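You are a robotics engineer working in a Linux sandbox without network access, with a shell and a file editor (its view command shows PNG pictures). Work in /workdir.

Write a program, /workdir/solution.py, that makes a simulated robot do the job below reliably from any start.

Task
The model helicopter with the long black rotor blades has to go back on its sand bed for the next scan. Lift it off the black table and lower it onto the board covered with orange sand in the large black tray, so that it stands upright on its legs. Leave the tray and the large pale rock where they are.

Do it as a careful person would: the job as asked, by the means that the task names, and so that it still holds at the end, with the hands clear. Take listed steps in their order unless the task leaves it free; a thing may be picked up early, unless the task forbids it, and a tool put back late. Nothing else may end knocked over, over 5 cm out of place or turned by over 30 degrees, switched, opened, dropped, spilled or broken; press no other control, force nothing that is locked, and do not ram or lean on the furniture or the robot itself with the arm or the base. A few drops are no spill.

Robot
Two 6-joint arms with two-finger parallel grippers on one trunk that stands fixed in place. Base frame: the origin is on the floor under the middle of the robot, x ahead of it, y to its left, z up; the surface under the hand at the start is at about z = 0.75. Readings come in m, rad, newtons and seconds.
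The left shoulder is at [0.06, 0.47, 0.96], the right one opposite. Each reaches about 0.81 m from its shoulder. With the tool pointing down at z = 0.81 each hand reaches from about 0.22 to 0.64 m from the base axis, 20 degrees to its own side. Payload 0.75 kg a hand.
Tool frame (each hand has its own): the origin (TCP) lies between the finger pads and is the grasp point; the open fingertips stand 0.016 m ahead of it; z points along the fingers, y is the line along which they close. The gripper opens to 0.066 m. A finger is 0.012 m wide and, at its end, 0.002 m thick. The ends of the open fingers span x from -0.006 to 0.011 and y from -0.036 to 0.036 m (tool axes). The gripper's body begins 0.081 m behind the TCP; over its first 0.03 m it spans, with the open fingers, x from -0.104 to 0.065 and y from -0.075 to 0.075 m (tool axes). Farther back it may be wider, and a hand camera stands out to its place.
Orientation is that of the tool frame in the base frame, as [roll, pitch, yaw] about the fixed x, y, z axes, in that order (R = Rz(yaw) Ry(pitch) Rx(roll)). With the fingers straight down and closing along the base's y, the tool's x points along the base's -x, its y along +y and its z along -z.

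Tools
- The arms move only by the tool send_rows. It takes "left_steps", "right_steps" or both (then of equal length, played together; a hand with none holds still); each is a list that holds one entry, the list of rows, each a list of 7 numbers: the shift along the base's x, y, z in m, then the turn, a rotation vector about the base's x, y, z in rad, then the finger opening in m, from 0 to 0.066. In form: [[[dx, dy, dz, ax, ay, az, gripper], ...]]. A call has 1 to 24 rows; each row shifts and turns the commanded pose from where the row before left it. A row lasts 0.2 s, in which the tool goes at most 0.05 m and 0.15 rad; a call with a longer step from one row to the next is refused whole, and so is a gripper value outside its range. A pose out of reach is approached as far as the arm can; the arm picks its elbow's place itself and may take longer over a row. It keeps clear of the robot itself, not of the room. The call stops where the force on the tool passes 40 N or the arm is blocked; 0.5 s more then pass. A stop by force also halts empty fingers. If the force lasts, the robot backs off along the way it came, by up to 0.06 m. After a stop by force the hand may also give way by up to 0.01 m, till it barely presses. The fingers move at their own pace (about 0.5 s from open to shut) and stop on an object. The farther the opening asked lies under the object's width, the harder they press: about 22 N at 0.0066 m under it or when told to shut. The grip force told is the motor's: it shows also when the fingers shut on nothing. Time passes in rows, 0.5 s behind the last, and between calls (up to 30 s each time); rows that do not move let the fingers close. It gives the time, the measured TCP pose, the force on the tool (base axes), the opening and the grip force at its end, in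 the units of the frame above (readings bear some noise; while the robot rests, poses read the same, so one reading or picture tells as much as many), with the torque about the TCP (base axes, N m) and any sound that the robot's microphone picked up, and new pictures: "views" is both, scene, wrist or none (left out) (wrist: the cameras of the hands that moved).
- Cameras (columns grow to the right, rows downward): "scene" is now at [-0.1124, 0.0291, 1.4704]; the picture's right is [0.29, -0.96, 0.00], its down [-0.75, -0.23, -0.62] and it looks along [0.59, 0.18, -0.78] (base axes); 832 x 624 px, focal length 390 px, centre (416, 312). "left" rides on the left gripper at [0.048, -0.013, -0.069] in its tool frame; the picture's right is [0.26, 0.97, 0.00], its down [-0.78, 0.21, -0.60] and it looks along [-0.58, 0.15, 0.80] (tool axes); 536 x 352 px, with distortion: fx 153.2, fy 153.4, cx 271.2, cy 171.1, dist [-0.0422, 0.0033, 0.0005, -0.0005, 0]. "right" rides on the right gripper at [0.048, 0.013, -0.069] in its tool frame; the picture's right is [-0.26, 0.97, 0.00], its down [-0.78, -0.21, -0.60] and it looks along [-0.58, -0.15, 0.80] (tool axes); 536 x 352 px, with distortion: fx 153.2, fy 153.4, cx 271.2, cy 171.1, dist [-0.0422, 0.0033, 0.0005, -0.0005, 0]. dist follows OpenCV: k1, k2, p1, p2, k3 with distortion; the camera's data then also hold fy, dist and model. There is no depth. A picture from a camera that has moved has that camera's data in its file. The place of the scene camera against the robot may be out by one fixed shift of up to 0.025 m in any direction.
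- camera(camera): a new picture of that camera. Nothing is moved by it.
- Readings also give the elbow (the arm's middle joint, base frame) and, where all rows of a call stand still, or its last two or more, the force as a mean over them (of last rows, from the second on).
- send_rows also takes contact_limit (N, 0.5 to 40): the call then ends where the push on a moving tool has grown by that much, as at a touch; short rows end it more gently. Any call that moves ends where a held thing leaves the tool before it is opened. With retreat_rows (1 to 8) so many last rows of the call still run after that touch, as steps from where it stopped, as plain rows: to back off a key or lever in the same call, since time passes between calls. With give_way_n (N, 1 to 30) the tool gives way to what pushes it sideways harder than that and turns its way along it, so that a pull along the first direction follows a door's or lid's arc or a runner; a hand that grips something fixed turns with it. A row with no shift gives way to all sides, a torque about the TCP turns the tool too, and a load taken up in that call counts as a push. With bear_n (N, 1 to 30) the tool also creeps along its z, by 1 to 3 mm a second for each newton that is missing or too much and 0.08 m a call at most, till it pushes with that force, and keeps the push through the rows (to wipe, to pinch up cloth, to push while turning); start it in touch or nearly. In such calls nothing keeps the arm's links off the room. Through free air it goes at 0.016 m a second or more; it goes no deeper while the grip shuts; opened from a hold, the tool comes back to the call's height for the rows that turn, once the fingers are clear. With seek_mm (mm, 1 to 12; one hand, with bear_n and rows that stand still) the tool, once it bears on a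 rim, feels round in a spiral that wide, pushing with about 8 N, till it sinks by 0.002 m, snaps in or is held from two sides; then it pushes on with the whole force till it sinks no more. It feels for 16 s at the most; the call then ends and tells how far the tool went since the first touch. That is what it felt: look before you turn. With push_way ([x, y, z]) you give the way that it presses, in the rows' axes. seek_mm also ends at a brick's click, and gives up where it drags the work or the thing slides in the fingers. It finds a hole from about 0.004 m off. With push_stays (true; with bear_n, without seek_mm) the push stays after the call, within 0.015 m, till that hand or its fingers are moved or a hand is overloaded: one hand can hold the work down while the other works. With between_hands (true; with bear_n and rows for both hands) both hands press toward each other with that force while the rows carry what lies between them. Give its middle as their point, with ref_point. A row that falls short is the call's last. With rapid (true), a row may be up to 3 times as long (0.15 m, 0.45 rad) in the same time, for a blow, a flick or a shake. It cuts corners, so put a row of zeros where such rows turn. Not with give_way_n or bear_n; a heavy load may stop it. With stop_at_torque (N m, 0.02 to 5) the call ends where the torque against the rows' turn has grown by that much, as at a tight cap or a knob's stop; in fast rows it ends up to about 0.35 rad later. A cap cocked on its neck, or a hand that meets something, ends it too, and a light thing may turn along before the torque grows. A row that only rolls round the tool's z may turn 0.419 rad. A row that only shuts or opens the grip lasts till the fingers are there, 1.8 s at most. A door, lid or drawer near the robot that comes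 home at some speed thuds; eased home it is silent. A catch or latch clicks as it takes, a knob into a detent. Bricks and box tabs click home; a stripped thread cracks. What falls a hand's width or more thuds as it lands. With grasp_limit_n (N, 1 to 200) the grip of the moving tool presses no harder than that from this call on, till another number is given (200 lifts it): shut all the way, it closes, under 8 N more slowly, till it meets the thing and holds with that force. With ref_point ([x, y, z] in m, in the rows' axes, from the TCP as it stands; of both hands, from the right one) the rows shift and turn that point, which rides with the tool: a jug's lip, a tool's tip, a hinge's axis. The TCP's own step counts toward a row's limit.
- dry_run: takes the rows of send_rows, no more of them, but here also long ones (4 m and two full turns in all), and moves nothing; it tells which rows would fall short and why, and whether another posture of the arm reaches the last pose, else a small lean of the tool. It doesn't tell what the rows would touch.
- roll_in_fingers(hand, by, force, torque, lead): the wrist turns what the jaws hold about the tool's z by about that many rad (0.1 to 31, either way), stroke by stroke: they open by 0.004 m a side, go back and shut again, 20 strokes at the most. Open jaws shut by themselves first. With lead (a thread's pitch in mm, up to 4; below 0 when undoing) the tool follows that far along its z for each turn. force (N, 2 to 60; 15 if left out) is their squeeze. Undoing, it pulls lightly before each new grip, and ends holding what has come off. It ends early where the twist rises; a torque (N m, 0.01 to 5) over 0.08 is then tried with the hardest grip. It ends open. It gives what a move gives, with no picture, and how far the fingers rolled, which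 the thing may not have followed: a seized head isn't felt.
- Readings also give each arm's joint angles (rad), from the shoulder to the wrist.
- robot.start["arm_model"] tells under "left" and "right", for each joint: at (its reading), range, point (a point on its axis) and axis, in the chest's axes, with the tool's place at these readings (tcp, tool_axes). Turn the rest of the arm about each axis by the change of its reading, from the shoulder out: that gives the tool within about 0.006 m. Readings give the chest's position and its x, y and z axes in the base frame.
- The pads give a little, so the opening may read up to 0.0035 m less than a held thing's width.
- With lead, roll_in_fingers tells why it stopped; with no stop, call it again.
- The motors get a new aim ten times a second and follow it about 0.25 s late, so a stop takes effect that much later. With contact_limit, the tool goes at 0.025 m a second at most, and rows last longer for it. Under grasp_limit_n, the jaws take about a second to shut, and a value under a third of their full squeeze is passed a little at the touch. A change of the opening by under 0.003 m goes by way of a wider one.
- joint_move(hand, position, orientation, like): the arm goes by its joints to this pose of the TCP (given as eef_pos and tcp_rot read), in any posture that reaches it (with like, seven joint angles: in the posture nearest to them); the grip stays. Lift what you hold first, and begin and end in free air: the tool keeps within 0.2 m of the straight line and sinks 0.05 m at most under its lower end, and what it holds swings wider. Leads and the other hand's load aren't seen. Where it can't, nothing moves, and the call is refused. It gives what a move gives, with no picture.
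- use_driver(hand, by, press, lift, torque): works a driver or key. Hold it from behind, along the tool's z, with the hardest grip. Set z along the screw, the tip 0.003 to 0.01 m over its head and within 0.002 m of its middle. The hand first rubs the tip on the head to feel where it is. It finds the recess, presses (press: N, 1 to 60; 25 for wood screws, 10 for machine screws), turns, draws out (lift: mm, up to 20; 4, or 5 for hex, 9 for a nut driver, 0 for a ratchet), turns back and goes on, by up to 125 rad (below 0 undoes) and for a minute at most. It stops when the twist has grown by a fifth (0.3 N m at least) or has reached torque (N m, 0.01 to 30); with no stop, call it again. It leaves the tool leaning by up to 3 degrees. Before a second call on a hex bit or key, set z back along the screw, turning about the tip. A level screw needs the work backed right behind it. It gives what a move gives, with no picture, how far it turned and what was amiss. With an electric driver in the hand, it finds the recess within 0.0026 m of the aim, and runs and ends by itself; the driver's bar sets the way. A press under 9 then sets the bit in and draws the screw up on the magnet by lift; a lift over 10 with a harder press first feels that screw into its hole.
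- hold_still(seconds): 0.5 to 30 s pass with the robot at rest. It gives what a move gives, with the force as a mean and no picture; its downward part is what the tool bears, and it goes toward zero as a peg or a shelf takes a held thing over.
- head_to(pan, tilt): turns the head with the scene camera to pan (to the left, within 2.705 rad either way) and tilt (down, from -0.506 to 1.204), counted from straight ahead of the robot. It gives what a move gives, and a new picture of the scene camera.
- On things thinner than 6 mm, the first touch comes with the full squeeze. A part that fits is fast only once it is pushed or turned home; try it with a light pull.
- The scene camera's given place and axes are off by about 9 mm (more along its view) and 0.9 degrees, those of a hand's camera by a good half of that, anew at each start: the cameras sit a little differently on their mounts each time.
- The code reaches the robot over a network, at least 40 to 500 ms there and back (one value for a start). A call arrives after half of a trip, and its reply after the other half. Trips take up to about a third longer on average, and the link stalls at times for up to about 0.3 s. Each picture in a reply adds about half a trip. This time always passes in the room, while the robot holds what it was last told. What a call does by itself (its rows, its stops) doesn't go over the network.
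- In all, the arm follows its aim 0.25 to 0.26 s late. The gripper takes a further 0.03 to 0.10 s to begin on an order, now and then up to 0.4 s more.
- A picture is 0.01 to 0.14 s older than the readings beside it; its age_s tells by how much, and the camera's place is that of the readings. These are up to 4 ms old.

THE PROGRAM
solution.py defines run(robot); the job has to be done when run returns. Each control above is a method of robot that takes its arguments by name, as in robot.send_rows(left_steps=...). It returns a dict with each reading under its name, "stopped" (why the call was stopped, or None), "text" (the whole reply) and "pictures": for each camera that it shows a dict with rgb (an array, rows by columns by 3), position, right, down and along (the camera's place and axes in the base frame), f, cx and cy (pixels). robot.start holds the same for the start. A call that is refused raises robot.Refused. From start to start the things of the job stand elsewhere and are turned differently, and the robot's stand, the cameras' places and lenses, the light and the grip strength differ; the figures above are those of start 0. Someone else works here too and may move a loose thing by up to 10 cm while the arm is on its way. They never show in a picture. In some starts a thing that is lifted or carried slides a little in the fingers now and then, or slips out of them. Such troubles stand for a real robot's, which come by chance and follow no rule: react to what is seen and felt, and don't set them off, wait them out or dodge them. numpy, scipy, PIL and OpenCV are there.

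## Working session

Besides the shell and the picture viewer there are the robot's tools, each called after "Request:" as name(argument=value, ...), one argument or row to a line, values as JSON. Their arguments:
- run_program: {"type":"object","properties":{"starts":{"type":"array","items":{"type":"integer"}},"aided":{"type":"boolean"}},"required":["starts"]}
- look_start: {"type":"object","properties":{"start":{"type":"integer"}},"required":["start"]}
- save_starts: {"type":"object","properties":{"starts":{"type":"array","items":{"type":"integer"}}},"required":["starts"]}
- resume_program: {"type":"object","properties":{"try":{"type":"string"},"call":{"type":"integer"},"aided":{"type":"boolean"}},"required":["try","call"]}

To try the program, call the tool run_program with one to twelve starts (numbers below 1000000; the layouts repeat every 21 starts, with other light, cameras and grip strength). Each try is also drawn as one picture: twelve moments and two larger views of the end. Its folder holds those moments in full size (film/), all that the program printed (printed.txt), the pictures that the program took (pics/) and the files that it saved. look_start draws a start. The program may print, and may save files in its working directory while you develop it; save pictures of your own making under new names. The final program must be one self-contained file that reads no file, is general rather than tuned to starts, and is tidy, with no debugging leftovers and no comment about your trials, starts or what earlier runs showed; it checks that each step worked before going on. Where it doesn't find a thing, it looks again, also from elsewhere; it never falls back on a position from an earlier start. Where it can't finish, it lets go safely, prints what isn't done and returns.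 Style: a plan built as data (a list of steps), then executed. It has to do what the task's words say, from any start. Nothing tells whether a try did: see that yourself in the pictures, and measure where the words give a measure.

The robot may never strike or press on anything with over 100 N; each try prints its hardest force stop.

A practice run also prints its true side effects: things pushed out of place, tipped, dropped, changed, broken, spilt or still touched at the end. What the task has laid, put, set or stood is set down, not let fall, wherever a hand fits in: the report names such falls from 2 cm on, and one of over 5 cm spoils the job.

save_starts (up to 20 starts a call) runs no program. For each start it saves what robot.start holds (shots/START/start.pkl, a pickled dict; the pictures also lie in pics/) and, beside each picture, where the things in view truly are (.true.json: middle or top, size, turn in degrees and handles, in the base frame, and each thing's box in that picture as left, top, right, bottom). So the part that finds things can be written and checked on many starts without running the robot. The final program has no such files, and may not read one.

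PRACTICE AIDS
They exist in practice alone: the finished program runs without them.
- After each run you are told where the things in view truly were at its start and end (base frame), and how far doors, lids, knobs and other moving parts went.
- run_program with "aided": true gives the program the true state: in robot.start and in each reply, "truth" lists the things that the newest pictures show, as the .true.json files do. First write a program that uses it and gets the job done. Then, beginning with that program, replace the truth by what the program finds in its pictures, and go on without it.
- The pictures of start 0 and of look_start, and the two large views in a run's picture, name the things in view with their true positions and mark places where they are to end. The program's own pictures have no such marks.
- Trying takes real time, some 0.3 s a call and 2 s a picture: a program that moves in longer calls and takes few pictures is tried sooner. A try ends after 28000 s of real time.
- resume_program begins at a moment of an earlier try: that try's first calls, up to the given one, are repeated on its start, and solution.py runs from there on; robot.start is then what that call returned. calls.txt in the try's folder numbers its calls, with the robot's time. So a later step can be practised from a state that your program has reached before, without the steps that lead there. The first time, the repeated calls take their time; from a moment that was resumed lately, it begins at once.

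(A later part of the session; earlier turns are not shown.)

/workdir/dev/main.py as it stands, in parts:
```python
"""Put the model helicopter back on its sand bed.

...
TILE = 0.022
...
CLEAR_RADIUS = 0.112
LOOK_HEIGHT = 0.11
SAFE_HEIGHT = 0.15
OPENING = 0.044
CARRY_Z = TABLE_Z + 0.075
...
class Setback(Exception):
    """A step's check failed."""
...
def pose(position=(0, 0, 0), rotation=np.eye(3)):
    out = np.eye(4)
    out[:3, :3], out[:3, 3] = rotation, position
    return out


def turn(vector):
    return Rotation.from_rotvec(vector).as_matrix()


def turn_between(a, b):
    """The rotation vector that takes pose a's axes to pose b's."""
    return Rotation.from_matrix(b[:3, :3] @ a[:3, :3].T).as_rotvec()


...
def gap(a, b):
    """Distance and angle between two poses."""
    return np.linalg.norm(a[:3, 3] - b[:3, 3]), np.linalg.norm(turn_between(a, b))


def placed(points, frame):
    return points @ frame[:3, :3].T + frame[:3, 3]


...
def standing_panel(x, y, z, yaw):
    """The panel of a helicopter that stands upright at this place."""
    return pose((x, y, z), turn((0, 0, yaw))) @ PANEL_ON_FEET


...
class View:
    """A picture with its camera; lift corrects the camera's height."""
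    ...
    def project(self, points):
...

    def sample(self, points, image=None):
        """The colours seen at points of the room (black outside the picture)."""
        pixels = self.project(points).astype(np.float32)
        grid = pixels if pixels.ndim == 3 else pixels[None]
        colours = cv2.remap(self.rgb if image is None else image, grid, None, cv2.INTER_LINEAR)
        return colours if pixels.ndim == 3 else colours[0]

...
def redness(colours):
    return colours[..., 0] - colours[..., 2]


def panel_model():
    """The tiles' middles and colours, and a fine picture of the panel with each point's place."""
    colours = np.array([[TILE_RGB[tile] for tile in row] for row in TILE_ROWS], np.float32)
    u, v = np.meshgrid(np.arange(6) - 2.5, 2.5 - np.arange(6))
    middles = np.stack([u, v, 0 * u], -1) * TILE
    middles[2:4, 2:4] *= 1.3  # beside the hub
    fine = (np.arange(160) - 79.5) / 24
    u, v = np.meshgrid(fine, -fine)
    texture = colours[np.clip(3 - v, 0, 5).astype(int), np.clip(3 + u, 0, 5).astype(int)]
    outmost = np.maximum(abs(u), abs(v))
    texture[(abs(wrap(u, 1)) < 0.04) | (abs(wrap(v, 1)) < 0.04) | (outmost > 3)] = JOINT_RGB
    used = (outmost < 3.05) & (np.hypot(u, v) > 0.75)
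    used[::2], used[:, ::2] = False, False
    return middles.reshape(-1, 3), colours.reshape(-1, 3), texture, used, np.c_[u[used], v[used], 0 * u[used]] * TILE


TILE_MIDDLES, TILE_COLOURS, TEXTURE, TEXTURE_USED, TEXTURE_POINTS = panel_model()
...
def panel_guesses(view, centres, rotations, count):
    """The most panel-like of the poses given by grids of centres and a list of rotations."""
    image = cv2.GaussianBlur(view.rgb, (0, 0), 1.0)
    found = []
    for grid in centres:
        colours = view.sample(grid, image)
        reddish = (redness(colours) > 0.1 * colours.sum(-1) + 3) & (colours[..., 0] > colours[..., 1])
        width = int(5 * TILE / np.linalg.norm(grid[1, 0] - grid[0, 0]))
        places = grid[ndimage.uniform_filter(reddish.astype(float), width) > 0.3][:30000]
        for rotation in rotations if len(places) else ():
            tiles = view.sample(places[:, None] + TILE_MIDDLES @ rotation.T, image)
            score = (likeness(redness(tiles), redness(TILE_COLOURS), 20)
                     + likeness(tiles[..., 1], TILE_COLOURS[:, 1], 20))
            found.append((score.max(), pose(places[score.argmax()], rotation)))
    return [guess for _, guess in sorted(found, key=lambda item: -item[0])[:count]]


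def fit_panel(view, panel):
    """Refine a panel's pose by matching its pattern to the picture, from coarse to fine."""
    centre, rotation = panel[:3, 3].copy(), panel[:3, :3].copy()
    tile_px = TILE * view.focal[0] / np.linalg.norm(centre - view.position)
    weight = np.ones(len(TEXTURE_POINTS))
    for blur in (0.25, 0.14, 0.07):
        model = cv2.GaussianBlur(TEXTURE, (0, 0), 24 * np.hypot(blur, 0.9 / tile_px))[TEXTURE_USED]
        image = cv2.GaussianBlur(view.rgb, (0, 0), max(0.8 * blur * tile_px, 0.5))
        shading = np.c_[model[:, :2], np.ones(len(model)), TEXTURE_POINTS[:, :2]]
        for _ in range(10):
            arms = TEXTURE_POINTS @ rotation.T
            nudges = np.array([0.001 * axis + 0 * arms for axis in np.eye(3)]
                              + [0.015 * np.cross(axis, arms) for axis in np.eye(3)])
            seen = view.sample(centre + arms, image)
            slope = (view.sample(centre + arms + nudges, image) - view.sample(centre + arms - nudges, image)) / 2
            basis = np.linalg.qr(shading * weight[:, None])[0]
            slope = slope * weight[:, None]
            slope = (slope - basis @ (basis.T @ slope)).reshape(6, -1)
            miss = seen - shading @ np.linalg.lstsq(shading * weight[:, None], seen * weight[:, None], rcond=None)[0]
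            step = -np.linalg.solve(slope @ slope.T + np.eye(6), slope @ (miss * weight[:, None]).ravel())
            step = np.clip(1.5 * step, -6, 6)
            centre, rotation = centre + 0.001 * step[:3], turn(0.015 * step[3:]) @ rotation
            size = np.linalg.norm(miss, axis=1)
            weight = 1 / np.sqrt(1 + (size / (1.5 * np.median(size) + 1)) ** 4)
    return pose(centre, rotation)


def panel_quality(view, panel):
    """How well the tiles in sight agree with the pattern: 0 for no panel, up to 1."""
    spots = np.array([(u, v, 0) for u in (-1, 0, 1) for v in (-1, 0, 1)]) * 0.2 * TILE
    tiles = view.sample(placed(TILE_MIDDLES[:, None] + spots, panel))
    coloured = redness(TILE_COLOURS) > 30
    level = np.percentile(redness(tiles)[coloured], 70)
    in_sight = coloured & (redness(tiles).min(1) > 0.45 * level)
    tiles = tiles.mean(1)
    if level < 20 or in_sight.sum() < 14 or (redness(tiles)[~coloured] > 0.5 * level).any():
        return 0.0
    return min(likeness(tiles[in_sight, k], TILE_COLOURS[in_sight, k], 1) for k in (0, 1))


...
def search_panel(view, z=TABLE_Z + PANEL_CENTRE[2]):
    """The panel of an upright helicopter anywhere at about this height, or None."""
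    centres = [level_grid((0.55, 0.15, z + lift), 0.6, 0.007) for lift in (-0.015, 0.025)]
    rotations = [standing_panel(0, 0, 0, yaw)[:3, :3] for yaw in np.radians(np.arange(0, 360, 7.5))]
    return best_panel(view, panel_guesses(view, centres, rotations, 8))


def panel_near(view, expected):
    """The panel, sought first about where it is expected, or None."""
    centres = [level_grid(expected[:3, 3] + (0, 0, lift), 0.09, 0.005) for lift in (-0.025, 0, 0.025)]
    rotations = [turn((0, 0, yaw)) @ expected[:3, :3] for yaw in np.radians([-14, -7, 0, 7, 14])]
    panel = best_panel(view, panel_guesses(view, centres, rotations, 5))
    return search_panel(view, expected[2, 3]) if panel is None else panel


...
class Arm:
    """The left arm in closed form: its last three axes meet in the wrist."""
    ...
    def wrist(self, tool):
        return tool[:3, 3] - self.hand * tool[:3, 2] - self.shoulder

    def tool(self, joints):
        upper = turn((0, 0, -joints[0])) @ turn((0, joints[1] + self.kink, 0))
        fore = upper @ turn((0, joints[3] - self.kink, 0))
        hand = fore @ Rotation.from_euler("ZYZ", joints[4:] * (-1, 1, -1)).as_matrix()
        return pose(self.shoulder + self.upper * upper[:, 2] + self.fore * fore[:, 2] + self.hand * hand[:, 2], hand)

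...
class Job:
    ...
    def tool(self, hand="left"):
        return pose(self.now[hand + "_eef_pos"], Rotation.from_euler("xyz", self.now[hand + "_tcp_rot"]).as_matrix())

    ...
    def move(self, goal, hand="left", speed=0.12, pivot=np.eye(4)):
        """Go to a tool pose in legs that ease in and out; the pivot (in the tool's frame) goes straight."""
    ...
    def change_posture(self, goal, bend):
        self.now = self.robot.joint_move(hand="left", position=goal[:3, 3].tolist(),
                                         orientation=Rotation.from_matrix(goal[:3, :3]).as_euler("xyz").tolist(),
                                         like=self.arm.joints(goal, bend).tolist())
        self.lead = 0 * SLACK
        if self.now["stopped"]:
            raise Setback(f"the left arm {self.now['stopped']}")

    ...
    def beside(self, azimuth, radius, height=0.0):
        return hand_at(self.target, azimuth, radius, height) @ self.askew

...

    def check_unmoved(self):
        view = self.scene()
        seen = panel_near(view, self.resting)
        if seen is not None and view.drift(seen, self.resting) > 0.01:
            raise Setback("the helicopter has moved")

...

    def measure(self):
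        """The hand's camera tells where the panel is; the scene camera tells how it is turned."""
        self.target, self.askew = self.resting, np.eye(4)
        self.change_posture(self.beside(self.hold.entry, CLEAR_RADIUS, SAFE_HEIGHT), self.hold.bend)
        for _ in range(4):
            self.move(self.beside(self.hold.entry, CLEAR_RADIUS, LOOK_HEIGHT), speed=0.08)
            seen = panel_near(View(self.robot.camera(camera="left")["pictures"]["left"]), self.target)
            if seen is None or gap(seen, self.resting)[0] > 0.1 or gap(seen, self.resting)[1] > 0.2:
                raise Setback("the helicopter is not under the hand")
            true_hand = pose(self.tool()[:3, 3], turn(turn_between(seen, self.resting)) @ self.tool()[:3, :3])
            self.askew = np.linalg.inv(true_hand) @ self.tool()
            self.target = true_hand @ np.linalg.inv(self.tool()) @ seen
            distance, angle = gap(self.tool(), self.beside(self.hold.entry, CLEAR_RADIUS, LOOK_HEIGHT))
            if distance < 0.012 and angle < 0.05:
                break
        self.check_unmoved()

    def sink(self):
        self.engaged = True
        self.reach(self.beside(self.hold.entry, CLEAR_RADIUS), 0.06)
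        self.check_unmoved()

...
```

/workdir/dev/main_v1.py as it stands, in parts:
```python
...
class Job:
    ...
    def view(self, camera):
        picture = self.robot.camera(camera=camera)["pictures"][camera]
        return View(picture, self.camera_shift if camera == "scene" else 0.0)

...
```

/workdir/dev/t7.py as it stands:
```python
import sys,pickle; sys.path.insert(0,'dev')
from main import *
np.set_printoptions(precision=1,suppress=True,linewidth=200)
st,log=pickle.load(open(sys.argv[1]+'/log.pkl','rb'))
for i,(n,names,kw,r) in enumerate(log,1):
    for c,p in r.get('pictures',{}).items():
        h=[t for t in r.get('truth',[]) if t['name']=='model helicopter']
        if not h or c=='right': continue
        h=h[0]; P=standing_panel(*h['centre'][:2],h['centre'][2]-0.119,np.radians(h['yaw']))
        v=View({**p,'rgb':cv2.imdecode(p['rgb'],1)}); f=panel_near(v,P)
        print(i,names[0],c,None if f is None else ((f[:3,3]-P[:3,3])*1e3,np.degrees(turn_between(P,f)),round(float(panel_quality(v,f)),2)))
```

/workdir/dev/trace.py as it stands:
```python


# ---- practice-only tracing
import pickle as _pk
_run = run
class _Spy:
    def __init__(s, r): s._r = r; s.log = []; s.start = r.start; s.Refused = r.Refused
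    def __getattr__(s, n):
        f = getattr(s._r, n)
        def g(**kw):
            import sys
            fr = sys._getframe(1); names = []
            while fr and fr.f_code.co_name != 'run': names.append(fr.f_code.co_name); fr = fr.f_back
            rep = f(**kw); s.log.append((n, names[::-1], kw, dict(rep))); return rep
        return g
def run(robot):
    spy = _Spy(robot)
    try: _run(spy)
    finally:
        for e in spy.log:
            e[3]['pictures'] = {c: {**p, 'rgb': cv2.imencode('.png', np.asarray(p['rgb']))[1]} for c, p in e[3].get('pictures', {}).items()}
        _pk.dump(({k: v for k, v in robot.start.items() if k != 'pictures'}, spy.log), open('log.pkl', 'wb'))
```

View /workdir/runs/006_start2/film.png

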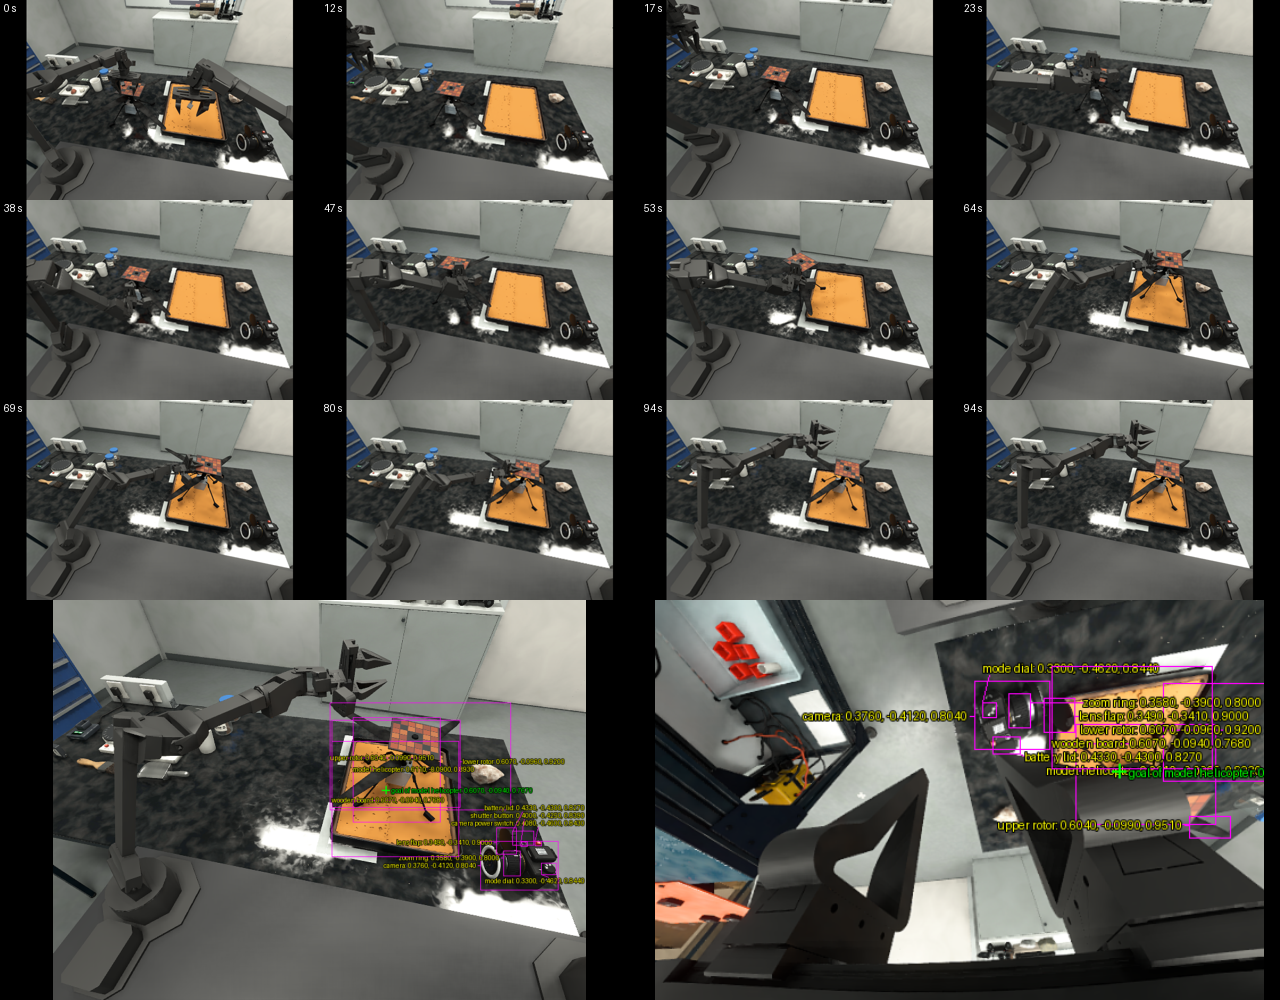

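View /workdir/pics/m.png

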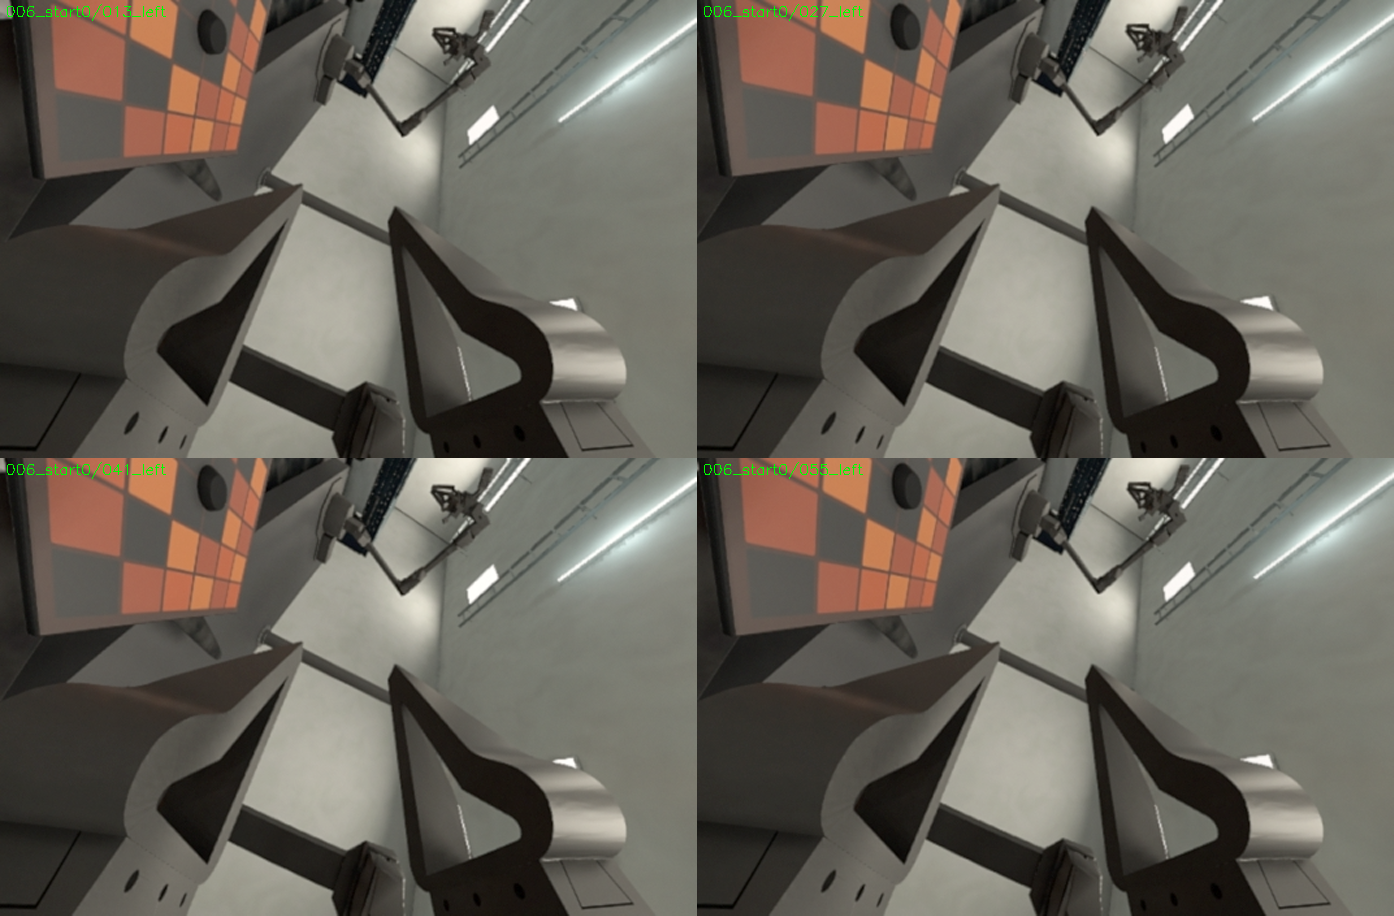

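```bash
cd /workdir; python - <<'EOF'
s=open('dev/main.py').read()
s=s.replace('''    def sample(self, points, image=None):
''','''    def shows(self, points):
        pixels = self.project(points)
        return ((pixels > 3) & (pixels < np.array(self.rgb.shape[1::-1]) - 4)).all(-1)

    def sample(self, points, image=None):
''')
s=s.replace('''            tiles = view.sample(places[:, None] + TILE_MIDDLES @ rotation.T, image)
''','''            tiles = view.sample(places[:, None] + TILE_MIDDLES @ rotation.T, image)
            shown = tiles.any(-1, keepdims=True)
            tiles = np.where(shown, tiles, tiles.sum(1, keepdims=True) / (shown.sum(1, keepdims=True) + 1e-6))
''')
s=s.replace('''            seen = view.sample(centre + arms, image)
''','''            seen, shown = view.sample(centre + arms, image), view.shows(centre + arms)
            if shown.mean() < 0.25:
                return pose(centre, rotation)
            weight = weight * shown
''')
s=s.replace('''            weight = 1 / np.sqrt(1 + (size / (1.5 * np.median(size) + 1)) ** 4)''','''            weight = 1 / np.sqrt(1 + (size / (1.5 * np.median(size[shown]) + 1)) ** 4)''')
s=s.replace('''    level = np.percentile(redness(tiles)[coloured], 70)''','''    level = np.percentile(redness(tiles)[coloured], 75)''')
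a=s.index('    def measure(self):'); b=s.index('    def sink(self):')
s=s[:a]+'''    def measure(self):
        """The hand's camera tells where the panel is; the scene camera tells how it is turned."""
        self.target, self.askew = self.resting, np.eye(4)
        self.change_posture(self.beside(self.hold.entry, CLEAR_RADIUS, SAFE_HEIGHT), self.hold.bend)
        for _ in range(4):
            seen = self.look_down()
            if gap(seen, self.resting)[0] > 0.1 or gap(seen, self.resting)[1] > 0.2:
                raise Setback("the helicopter has moved")
            true_hand = pose(self.tool()[:3, 3], turn(turn_between(seen, self.resting)) @ self.tool()[:3, :3])
            self.askew = np.linalg.inv(true_hand) @ self.tool()
            self.target = true_hand @ np.linalg.inv(self.tool()) @ seen
            distance, angle = gap(self.tool(), self.lookout(LOOK_SHIFTS[0]))
            if distance < 0.012 and angle < 0.05:
                break
        self.check_unmoved()

'''+s[b:]
s=s.replace('''    def check_unmoved(self):''','''    def lookout(self, shift):
        return self.beside(self.hold.entry, CLEAR_RADIUS, LOOK_HEIGHT) @ pose((shift, 0, 0))

    def look_down(self):
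        """The panel as the hand's camera sees it, from one place beside it after another."""
        for shift in LOOK_SHIFTS:
            self.move(self.lookout(shift), speed=0.08)
            seen = panel_near(View(self.robot.camera(camera="left")["pictures"]["left"]), self.target)
            if seen is not None:
                return seen
        raise Setback("the helicopter is not under the hand")

    def check_unmoved(self):''')
s=s.replace('SAFE_HEIGHT = 0.15\n','LOOK_SHIFTS = (0.015, 0.06, -0.03)\nSAFE_HEIGHT = 0.15\n')
open('dev/main.py','w').write(s)
s=open('dev/trace.py').read().replace("fr.f_code.co_name != 'run'","fr.f_code.co_name not in ('run', 'execute')")
open('dev/trace.py','w').write(s)
EOF
python dev/t7.py runs/006_start0 | head -12; python dev/t7.py runs/006_start2
```

```text
5 execute scene (array([-42. ,  -7.9,   6.2]), array([ 0.2,  1.1, -0. ]), 0.97)
6 execute scene (array([-41.7,  -7.2,   5. ]), array([-1. ,  0.5, -0.8]), 0.97)
7 execute scene (array([-42. ,  -7.8,   6.1]), array([ 0.2,  1.1, -0.1]), 0.97)
8 execute scene (array([-41.9,  -7.8,   6. ]), array([ 0.2,  1.1, -0.1]), 0.97)
11 execute left (array([15.7,  7.8, 13.2]), array([-4.1, -4.3,  2.6]), 0.96)
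16 execute scene (array([-41.5,  -7.1,   4.9]), array([-1. ,  0.5, -0.9]), 0.97)
17 execute scene (array([-43.4,  -7.5,   6.2]), array([ 0. ,  1.2, -0.2]), 0.97)
18 execute scene (array([-41.8,  -7.3,   5.2]), array([-0.9,  0.6, -0.8]), 0.97)
19 execute scene (array([-40.9,  -6.6,   4.2]), array([0.5, 1.6, 0.2]), 0.97)
22 execute left (array([16.5,  9.1, 14.2]), array([-3.6, -5.6,  2.5]), 0.96)
27 execute scene (array([-41.8,  -7.2,   5.1]), array([-1. ,  0.5, -0.8]), 0.97)
28 execute scene (array([-41.9,  -7.8,   6. ]), array([ 0.2,  1. , -0.1]), 0.97)
6 execute scene (array([-16.6, -20.5,  14.1]), array([-0.8,  0.5, -0.9]), 0.97)
7 execute scene (array([-16.9, -20.7,  14.3]), array([-0.8,  0.5, -0.9]), 0.97)
8 execute scene (array([-17. , -20.8,  14.4]), array([-0.8,  0.5, -0.9]), 0.97)
9 execute scene (array([-17. , -20.8,  14.5]), array([-0.8,  0.5, -0.9]), 0.97)
12 execute left (array([-11.3,   1.5,   8.1]), array([-0.1, -1.1,  1.3]), 0.93)
14 execute left (array([-8.8,  1.8, 10. ]), array([ 0. , -3.3,  1.1]), 0.93)
15 execute scene None
17 execute scene (array([-16.9, -20.7,  14.4]), array([-0.8,  0.5, -0.9]), 0.97)
19 execute scene (array([-18.2, -21.1,  16. ]), array([-1.1,  0. , -1.5]), 0.96)
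23 execute scene (array([-20.5, -20.1,  14.5]), array([-1.1, -0.1, -0.3]), 0.96)
25 execute scene (array([-20.3, -14.2,  14.6]), array([-2. ,  0. , -1.4]), 0.97)
27 execute scene (array([ -7.1, -12.6,   9.1]), array([-0.8,  1. , -0.6]), 0.8)
29 execute scene (array([-26.2,  -5.4,  17.9]), array([-2.8,  0. ,  0.2]), 0.76)
30 execute scene (array([-18.8,  -6.8,  14.1]), array([-2.3,  0. , -0.4]), 0.74)
32 execute scene (array([-25. ,  -9.5,  17.9]), array([-0.2,  0.2, -1. ]), 0.9)
42 execute scene (array([-19. , -12.9,  15.1]), array([-0.2, -0.6,  0.3]), 0.8)
48 execute scene (array([-20.5, -13.4,  16.3]), array([ 0.1,  0.7, -1. ]), 0.97)
```

```bash
cd /workdir; cat > dev/warp.py <<'EOF'
# warp.py RUN call... : rectified panel as fitted
import sys,pickle; sys.path.insert(0,'dev')
from main import *
np.set_printoptions(precision=1,suppress=True,linewidth=200)
outs=[]
for arg in sys.argv[1:]:
  run,calls=arg.split(':')
  st,log=pickle.load(open('runs/'+run+'/log.pkl','rb'))
  for i in map(int,calls.split(',')):
    n,names,kw,r=log[i-1]
    for c,p in r.get('pictures',{}).items():
        h=[t for t in r.get('truth',[]) if t['name']=='model helicopter']
        v=View({**p,'rgb':cv2.imdecode(p['rgb'],1)})
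        if h:
            h=h[0]; P=standing_panel(*h['centre'][:2],h['centre'][2]-0.119,np.radians(h['yaw'])); f=panel_near(v,P)
        else: f=P=search_panel(v)
        q=0 if f is None else panel_quality(v,f); f=P if f is None else f
        if f is None: print('none',i); continue
        u,w=np.meshgrid(np.linspace(-.1,.1,300),np.linspace(.1,-.1,300))
        im=v.sample(placed(np.stack([u,w,0*u],-1),f))[...,::-1].clip(0,255).astype('uint8').copy()
        for k in range(-3,4):
            for l in range(-3,4): cv2.circle(im,(int(150+k*33),int(150+l*33)),1,(0,255,0),-1)
        cv2.putText(im,f'{run} {i} {c} {q:.2f}',(3,14),0,0.45,(255,255,255),1); outs.append(im)
while len(outs)%5: outs.append(outs[0]*0)
cv2.imwrite('pics/m.png',np.vstack([np.hstack(outs[i:i+5]) for i in range(0,len(outs),5)]))
EOF
python dev/warp.py 006_start2:12,14,19,27,29,32,42,48 006_start0:7,11
```

```text
(no output)
```

View /workdir/pics/m.png

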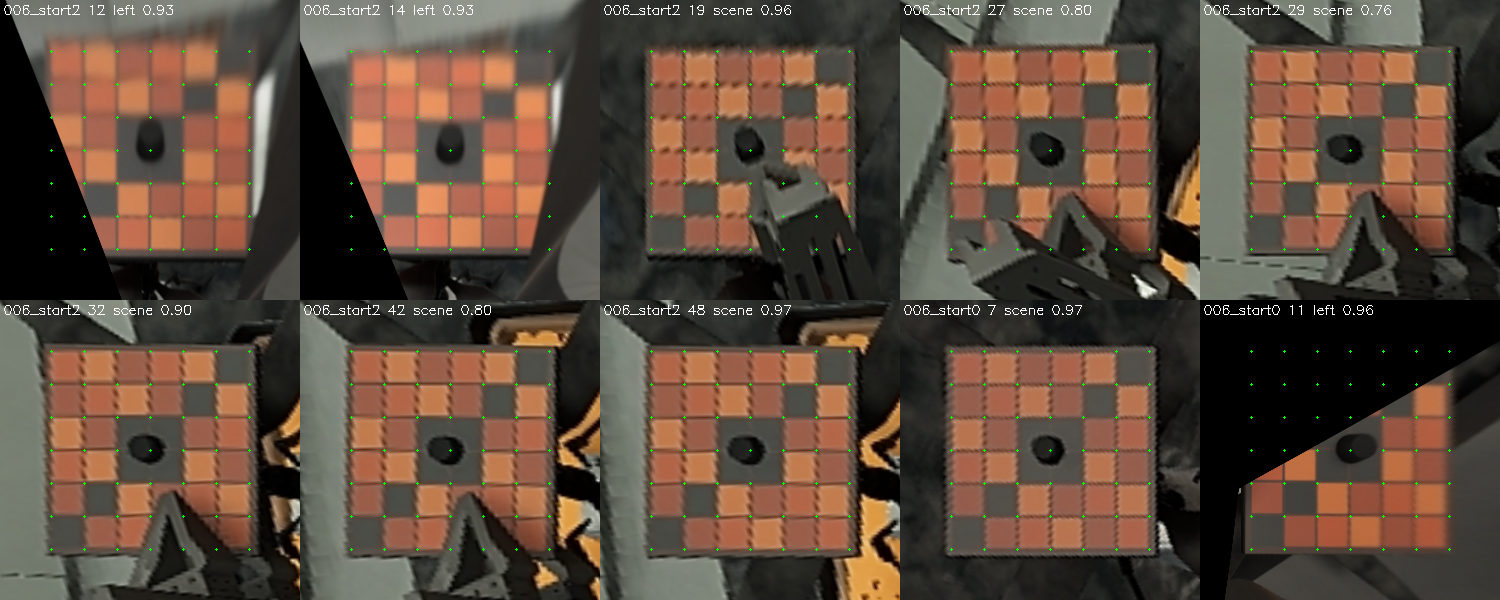

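```bash
cd /workdir; cat > dev/t10.py <<'EOF'
import sys,pickle,time,types; sys.path.insert(0,'dev')
import numpy as np,cv2
np.set_printoptions(precision=1,suppress=True,linewidth=200)
src=open('dev/main.py').read()
def mod(*reps):
    s=src
    for a,b in reps:
        assert a in s,a
        s=s.replace(a,b)
    m=types.ModuleType('m'); exec(s,m.__dict__); return m
V={'base':mod(),'it30':mod(('for _ in range(10):\n            arms','for _ in range(30):\n            arms')),
 'dense':mod(('    used[::2], used[:, ::2] = False, False\n',''),),
 'soft':mod(('(1.5 * np.median(size[shown]) + 1)) ** 4','(2.5 * np.median(size[shown]) + 3)) ** 4'),),
 'soft20':mod(('(1.5 * np.median(size[shown]) + 1)) ** 4','(2.5 * np.median(size[shown]) + 3)) ** 4'),('for _ in range(10):\n            arms','for _ in range(20):\n            arms'))}
cases=[('006_start2',(7,12,14,19,27,29,42,48)),('006_start0',(7,11)),('004_start2',(11,13,22,34))]
for run,calls in cases:
    st,log=pickle.load(open('runs/'+run+'/log.pkl','rb'))
    for i in calls:
        r=log[i-1][3]; c,p=list(r['pictures'].items())[0]; h=[t for t in r['truth'] if t['name']=='model helicopter'][0]
        out=[]
        for k,m in V.items():
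            v=m.View({**p,'rgb':cv2.imdecode(p['rgb'],1)}); P=m.standing_panel(*h['centre'][:2],h['centre'][2]-0.119,np.radians(h['yaw']))
            f0=m.panel_near(v,P); rng=np.random.default_rng(0); E=[]; t=time.time()
            ray=f0[:3,3]-v.position
            for _ in range(6):
                g=m.pose(f0[:3,3]+rng.normal(0,.002,3)+ray*rng.normal(0,.025),m.turn(rng.normal(0,.04,3))@f0[:3,:3]); f=m.fit_panel(v,g)
                E.append(np.r_[(f[:3,3]-P[:3,3])*1e3,np.degrees(m.turn_between(P,f))])
            E=np.array(E); out.append(f"{k} {E.mean(0)[3:]} sd {np.linalg.norm(E.std(0)[:3]):.1f}/{np.linalg.norm(E.std(0)[3:]):.1f}")
        print(run[:3],i,c[0],' | '.join(out))
EOF
time python dev/t10.py
```

```text
Still running in the background as job /tmp/bash_jobs.1000/00de83b263fc (pid 2162).
```

```bash
cat /tmp/bash_jobs.1000/00de83b263fc/stdout; top -bn1 | head -12; env | grep -i thread
```

```text
top - 00:28:36 up  1:49,  0 users,  load average: 1.05, 1.03, 0.78
Tasks: 83 total, 2 running, 81 sleep, 0 d-sleep, 0 stopped, 0 zombie
%Cpu(s): 45.1 us,  3.9 sy,  0.0 ni, 27.5 id,  0.0 wa,  0.0 hi,  0.0 si, 23.5 st 
MiB Mem :   3984.8 total,   3622.0 free,    379.1 used,    200.5 buff/cache     
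MiB Swap:      0.0 total,      0.0 free,      0.0 used.   3605.7 avail Mem 

  PID USER      PR  NI    VIRT    RES    SHR S  %CPU  %MEM     TIME+ COMMAND
 2165 agent     20   0  600304 142456  48576 R  82.0   3.5   9:21.41 python3.13
    1 root      10 -10   67708  13352  10116 S   4.8   0.3   0:25.63 process_a+
  442 root      20   0   20592  14996   5556 S   4.8   0.4   0:36.42 python3.13
    2 root      20   0       0      0      0 S   0.0   0.0   0:00.00 kthreadd
    3 root      20   0       0      0      0 S   0.0   0.0   0:00.00 pool_work+
```

```bash
cat /tmp/bash_jobs.1000/00de83b263fc/stdout /tmp/bash_jobs.1000/00de83b263fc/stderr
```

```text
006 7 s base [-1.1  0.4 -1.2] sd 0.4/0.6 | it30 [-0.9  0.2 -1.1] sd 0.7/0.6 | dense [-1.   0.4 -1.2] sd 0.5/0.6 | soft [-0.9  0.4 -1. ] sd 0.2/0.0 | soft20 [-0.9  0.4 -1.1] sd 0.1/0.0
006 12 l base [-0.2 -2.1  0.9] sd 1.1/1.2 | it30 [-0.1 -2.2  0.9] sd 0.9/1.2 | dense [-0.1 -2.2  1. ] sd 1.0/1.3 | soft [-0.2 -2.2  0.8] sd 0.9/1.1 | soft20 [-0.2 -2.2  0.8] sd 0.9/1.1
006 14 l base [-0.1 -2.7  0.9] sd 0.9/1.1 | it30 [-0.2 -3.6  0.6] sd 0.4/0.3 | dense [-0.1 -2.7  0.9] sd 1.1/1.1 | soft [-0.3 -2.8  0.6] sd 1.4/1.1 | soft20 [-0.3 -2.8  0.6] sd 1.3/1.1
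006 19 s base [-1.1  0.7 -1.2] sd 0.7/0.4 | it30 [-1.2  0.7 -1.1] sd 0.8/0.4 | dense [-1.1  0.6 -1.2] sd 0.9/0.6 | soft [-1.5  1.7 -0.3] sd 7.6/2.0 | soft20 [-1.1  0.7 -1. ] sd 0.2/0.1
006 27 s base [-1.5  1.6 -1.1] sd 0.3/0.3 | it30 [-1.4  1.7 -1.2] sd 0.3/0.4 | dense [-1.5  1.6 -1.2] sd 0.6/0.3 | soft [-1.4  1.3 -0.8] sd 0.6/0.1 | soft20 [-1.4  1.4 -0.9] sd 0.1/0.0
006 29 s base [-2.4  0.4 -0.1] sd 0.7/0.5 | it30 [-2.4  0.6 -0.3] sd 0.6/0.3 | dense [-2.6  0.4 -0.3] sd 1.0/0.5 | soft [-2.5  0.3  0. ] sd 0.3/0.1 | soft20 [-2.5  0.3  0. ] sd 0.2/0.0
006 42 s base [-0. -0. -0.] sd 1.5/0.3 | it30 [-0.  -0.   0.1] sd 2.1/0.3 | dense [-0.   0.2 -0.3] sd 0.7/0.3 | soft [-0.   0.1 -0.1] sd 5.4/0.3 | soft20 [-0.2  0.6 -0.4] sd 0.5/0.0
006 48 s base [ 0.1  0.6 -1.1] sd 1.9/0.2 | it30 [-0.   0.6 -1.2] sd 0.8/0.2 | dense [ 0.2  0.7 -1. ] sd 0.7/0.4 | soft [ 0.1  0.3 -1.1] sd 0.2/0.0 | soft20 [ 0.1  0.3 -1.1] sd 0.1/0.0
006 7 s base [-0.   1.  -0.2] sd 0.8/1.0 | it30 [ 0.3  0.9 -0.1] sd 1.2/1.2 | dense [ 0.   1.1 -0.2] sd 0.5/0.9 | soft [ 0.2  1.1 -0.1] sd 0.1/0.0 | soft20 [ 0.2  1.1 -0.1] sd 0.0/0.0
006 11 l base [-3.7 -4.5  2.3] sd 1.4/1.1 | it30 [-3.9 -4.7  2.4] sd 1.5/1.1 | dense [-3.8 -4.6  2.2] sd 0.7/1.0 | soft [-3.4 -4.5  2.1] sd 0.6/0.6 | soft20 [-3.5 -4.6  2.1] sd 0.8/0.7
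004 11 l base [ 0.5  0.3 -2.9] sd 1.8/0.3 | it30 [ 0.7  0.3 -2.9] sd 1.7/0.4 | dense [ 0.4  0.5 -3.2] sd 0.6/0.4 | soft [ 0.2  0.6 -3.2] sd 1.3/0.2 | soft20 [ 0.3  0.7 -3.3] sd 1.5/0.3
004 13 l base [-1.4  0.4 -3.2] sd 0.1/0.0 | it30 [-1.4  0.4 -3.2] sd 0.0/0.0 | dense [-1.3  0.4 -3.2] sd 0.1/0.0 | soft [-0.6  0.6 -3.3] sd 2.0/0.9 | soft20 [-0.5  0.5 -3.3] sd 1.3/0.9
004 22 s base [-1.   0.1 -0.9] sd 0.5/0.5 | it30 [-1.3  0.  -0.9] sd 0.3/0.5 | dense [-0.9  0.  -0.8] sd 0.4/0.6 | soft [-0.7 -0.  -0.9] sd 0.2/0.0 | soft20 [-0.7  0.  -0.9] sd 0.1/0.0
004 34 s base [-0.7 -0.2 -0.7] sd 0.8/0.3 | it30 [-0.5 -0.2 -0.7] sd 0.5/0.2 | dense [-0.6 -0.1 -0.8] sd 0.9/0.3 | soft [-0.6 -0.2 -0.8] sd 0.5/0.1 | soft20 [-0.5 -0.2 -0.8] sd 0.1/0.0

real	13m0.700s
user	11m52.587s
sys	0m33.179s
```

```bash
cd /workdir; python - <<'EOF'
s=open('dev/main.py').read()
a=s.index('def fit_panel'); b=s.index('def panel_quality')
s=s[:a]+'''def fit_panel(view, panel):
    """Refine a panel's pose by matching its pattern to the picture, from coarse to fine."""
    centre, rotation = panel[:3, 3].copy(), panel[:3, :3].copy()
    tile_px = TILE * view.focal[0] / np.linalg.norm(centre - view.position)
    nudges, weight = 0.0005 * np.eye(3)[:, None], np.ones((len(TEXTURE_POINTS), 1))
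    for blur, stride in ((0.25, 1.5), (0.14, 1.3), (0.07, 0.9)):
        model = cv2.GaussianBlur(TEXTURE, (0, 0), 24 * np.hypot(blur, 0.9 / tile_px))[TEXTURE_USED]
        image = cv2.GaussianBlur(view.rgb, (0, 0), max(0.8 * blur * tile_px, 0.5))
        shading = np.c_[model[:, :2], np.ones(len(model)), TEXTURE_POINTS[:, :2]]
        for _ in range(15):
            arms = TEXTURE_POINTS @ rotation.T
            seen, shown = view.sample(centre + arms, image), view.shows(centre + arms)
            if shown.mean() < 0.25:
                return pose(centre, rotation)
            weight = weight * shown[:, None]
            by_shift = view.sample(centre + arms + nudges, image) - view.sample(centre + arms - nudges, image)
            slope = np.r_[by_shift, 15 * np.cross(arms.T[..., None], by_shift, axis=0)] * weight
            basis = np.linalg.qr(shading * weight)[0]
            slope = (slope - basis @ (basis.T @ slope)).reshape(6, -1)
            miss = seen - shading @ np.linalg.lstsq(shading * weight, seen * weight, rcond=None)[0]
            step = -np.linalg.solve(slope @ slope.T + np.eye(6), slope @ (miss * weight).ravel())
            step = np.clip(stride * step, -6, 6)
            centre, rotation = centre + 0.001 * step[:3], turn(0.015 * step[3:]) @ rotation
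            size = np.linalg.norm(miss, axis=1, keepdims=True)
            weight = 1 / np.sqrt(1 + (size / (2 * np.median(size[shown]) + 2)) ** 4)
    return pose(centre, rotation)


'''+s[b:]
s=s.replace('''    used = (outmost < 3.05) & (np.hypot(u, v) > 0.75)
    used[::2], used[:, ::2] = False, False
''','''    used = (outmost < 3.05) & (np.hypot(u, v) > 0.75) & (np.arange(160 * 160).reshape(160, 160) % 7 == 0)
''')
open('dev/main.py','w').write(s)
t=open('dev/t10.py').read()
a=t.index("V={"); b=t.index("cases=")
t=t[:a]+"V={'base':mod()}\n"+t[b:]
t=t.replace('''f"{k} {E''','''f"{k} {(time.time()-t)/6:.2f}s {E.mean(0)[:3]} {E''')
open('dev/t10.py','w').write(t)
EOF
time python dev/t10.py
```

```text
006 7 s base 0.44s [-17.1 -20.7  15.1] [-0.9  0.4 -1. ] sd 0.1/0.0
006 12 l base 0.51s [-10.2   1.6   7.9] [-0.1 -2.2  0.9] sd 0.0/0.0
006 14 l base 0.42s [-9.2  2.1  9.7] [-0.2 -2.3  0.8] sd 0.0/0.0
006 19 s base 0.45s [-18.  -21.   15.9] [-1.1  0.6 -1.1] sd 0.4/0.0
006 27 s base 0.51s [-19.  -11.6  16. ] [-1.6  1.4 -1. ] sd 0.3/0.0
006 29 s base 0.44s [-25.1  -5.7  17.6] [-2.6  0.4 -0.1] sd 0.4/0.0
006 42 s base 0.50s [-25.7 -11.   20.1] [-0.2  0.3 -0.4] sd 0.1/0.0
006 48 s base 0.50s [-23.4 -12.4  18.3] [ 0.1  0.6 -1.1] sd 0.9/0.0
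006 7 s base 0.48s [-42.4  -7.7   6. ] [0.3 1.2 0. ] sd 0.0/0.0
006 11 l base 0.49s [16.8  8.  13.6] [-3.5 -4.7  2.1] sd 0.0/0.0
004 11 l base 0.46s [-28.   -6.2  -4.1] [ 0.3  0.5 -3.1] sd 0.1/0.0
004 13 l base 0.47s [-27.   -7.9  -4. ] [-0.5  0.4 -3.3] sd 0.1/0.0
004 22 s base 0.44s [-10.6 -18.2   9.7] [-0.6 -0.2 -0.9] sd 0.1/0.0
004 34 s base 0.42s [-22.6 -10.1  15.5] [-0.5 -0.1 -0.8] sd 0.2/0.0
real	0m56.868s
user	0m52.646s
sys	0m0.620s
```

```bash
cd /workdir; cat dev/main.py dev/trace.py > solution.py; cat > dev/rep.py <<'EOF'
# rep.py RUNPREFIX : one short line of key figures per run
import sys,pickle,glob; sys.path.insert(0,'dev')
from main import *
for d in sorted(glob.glob('runs/'+sys.argv[1]+'_*')):
    try: st,log=pickle.load(open(d+'/log.pkl','rb'))
    except Exception as e: print(d,e); continue
    A=Arm(st); R=[(n,names,kw,r) for n,names,kw,r in log if 'left_eef_pos' in r]
    T=lambda r:pose(r['left_eef_pos'],Rotation.from_euler('xyz',r['left_tcp_rot']).as_matrix())
    F=max((np.linalg.norm(r['left_ft_force']),names[0]) for n,names,kw,r in R)
    dm=max(np.linalg.norm(A.wrist(T(r))) for n,names,kw,r in R if names[0]!='clear_view')
    pin=[r for n,names,kw,r in R if names[0]=='pinch']; low=[r['left_eef_pos'][2] for n,names,kw,r in R if names[0]=='lower']
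    rel=[T(r) for n,names,kw,r in R if names[0] in('release','withdraw')][-5:-1]
    H=[(names[0],t) for n,names,kw,r in log for t in r.get('truth',[]) if t['name']=='model helicopter' and r.get('pictures')]
    tr=''
    if H:
        pk=[t for k,t in H if k in('sink','pinch')]; ca=[t['foot_top_z'][0] for k,t in H if k in('lift','carry')]
        tr=f"pinch tilt {max([t['tilt'] for t in pk],default=None)} carry foot {min(ca,default=None)}"
    print(d[5:],'F %.0f %s'%F,'d %.3f'%dm,'close dz',len(pin)>1 and round(1e3*(pin[-1]['left_eef_pos'][2]-pin[-2]['left_eef_pos'][2])),'w',pin and pin[-1]['left_grip_width'],'low',np.round(-1e3*np.diff(low)).astype(int).tolist(),'out y',[round(1e3*(np.linalg.inv(rel[0])@t)[1,3]) for t in rel[1:]],'aims',sum(names[0]=='aim' for n,names,kw,r in R),tr)
EOF
```

```text
(no output)
```

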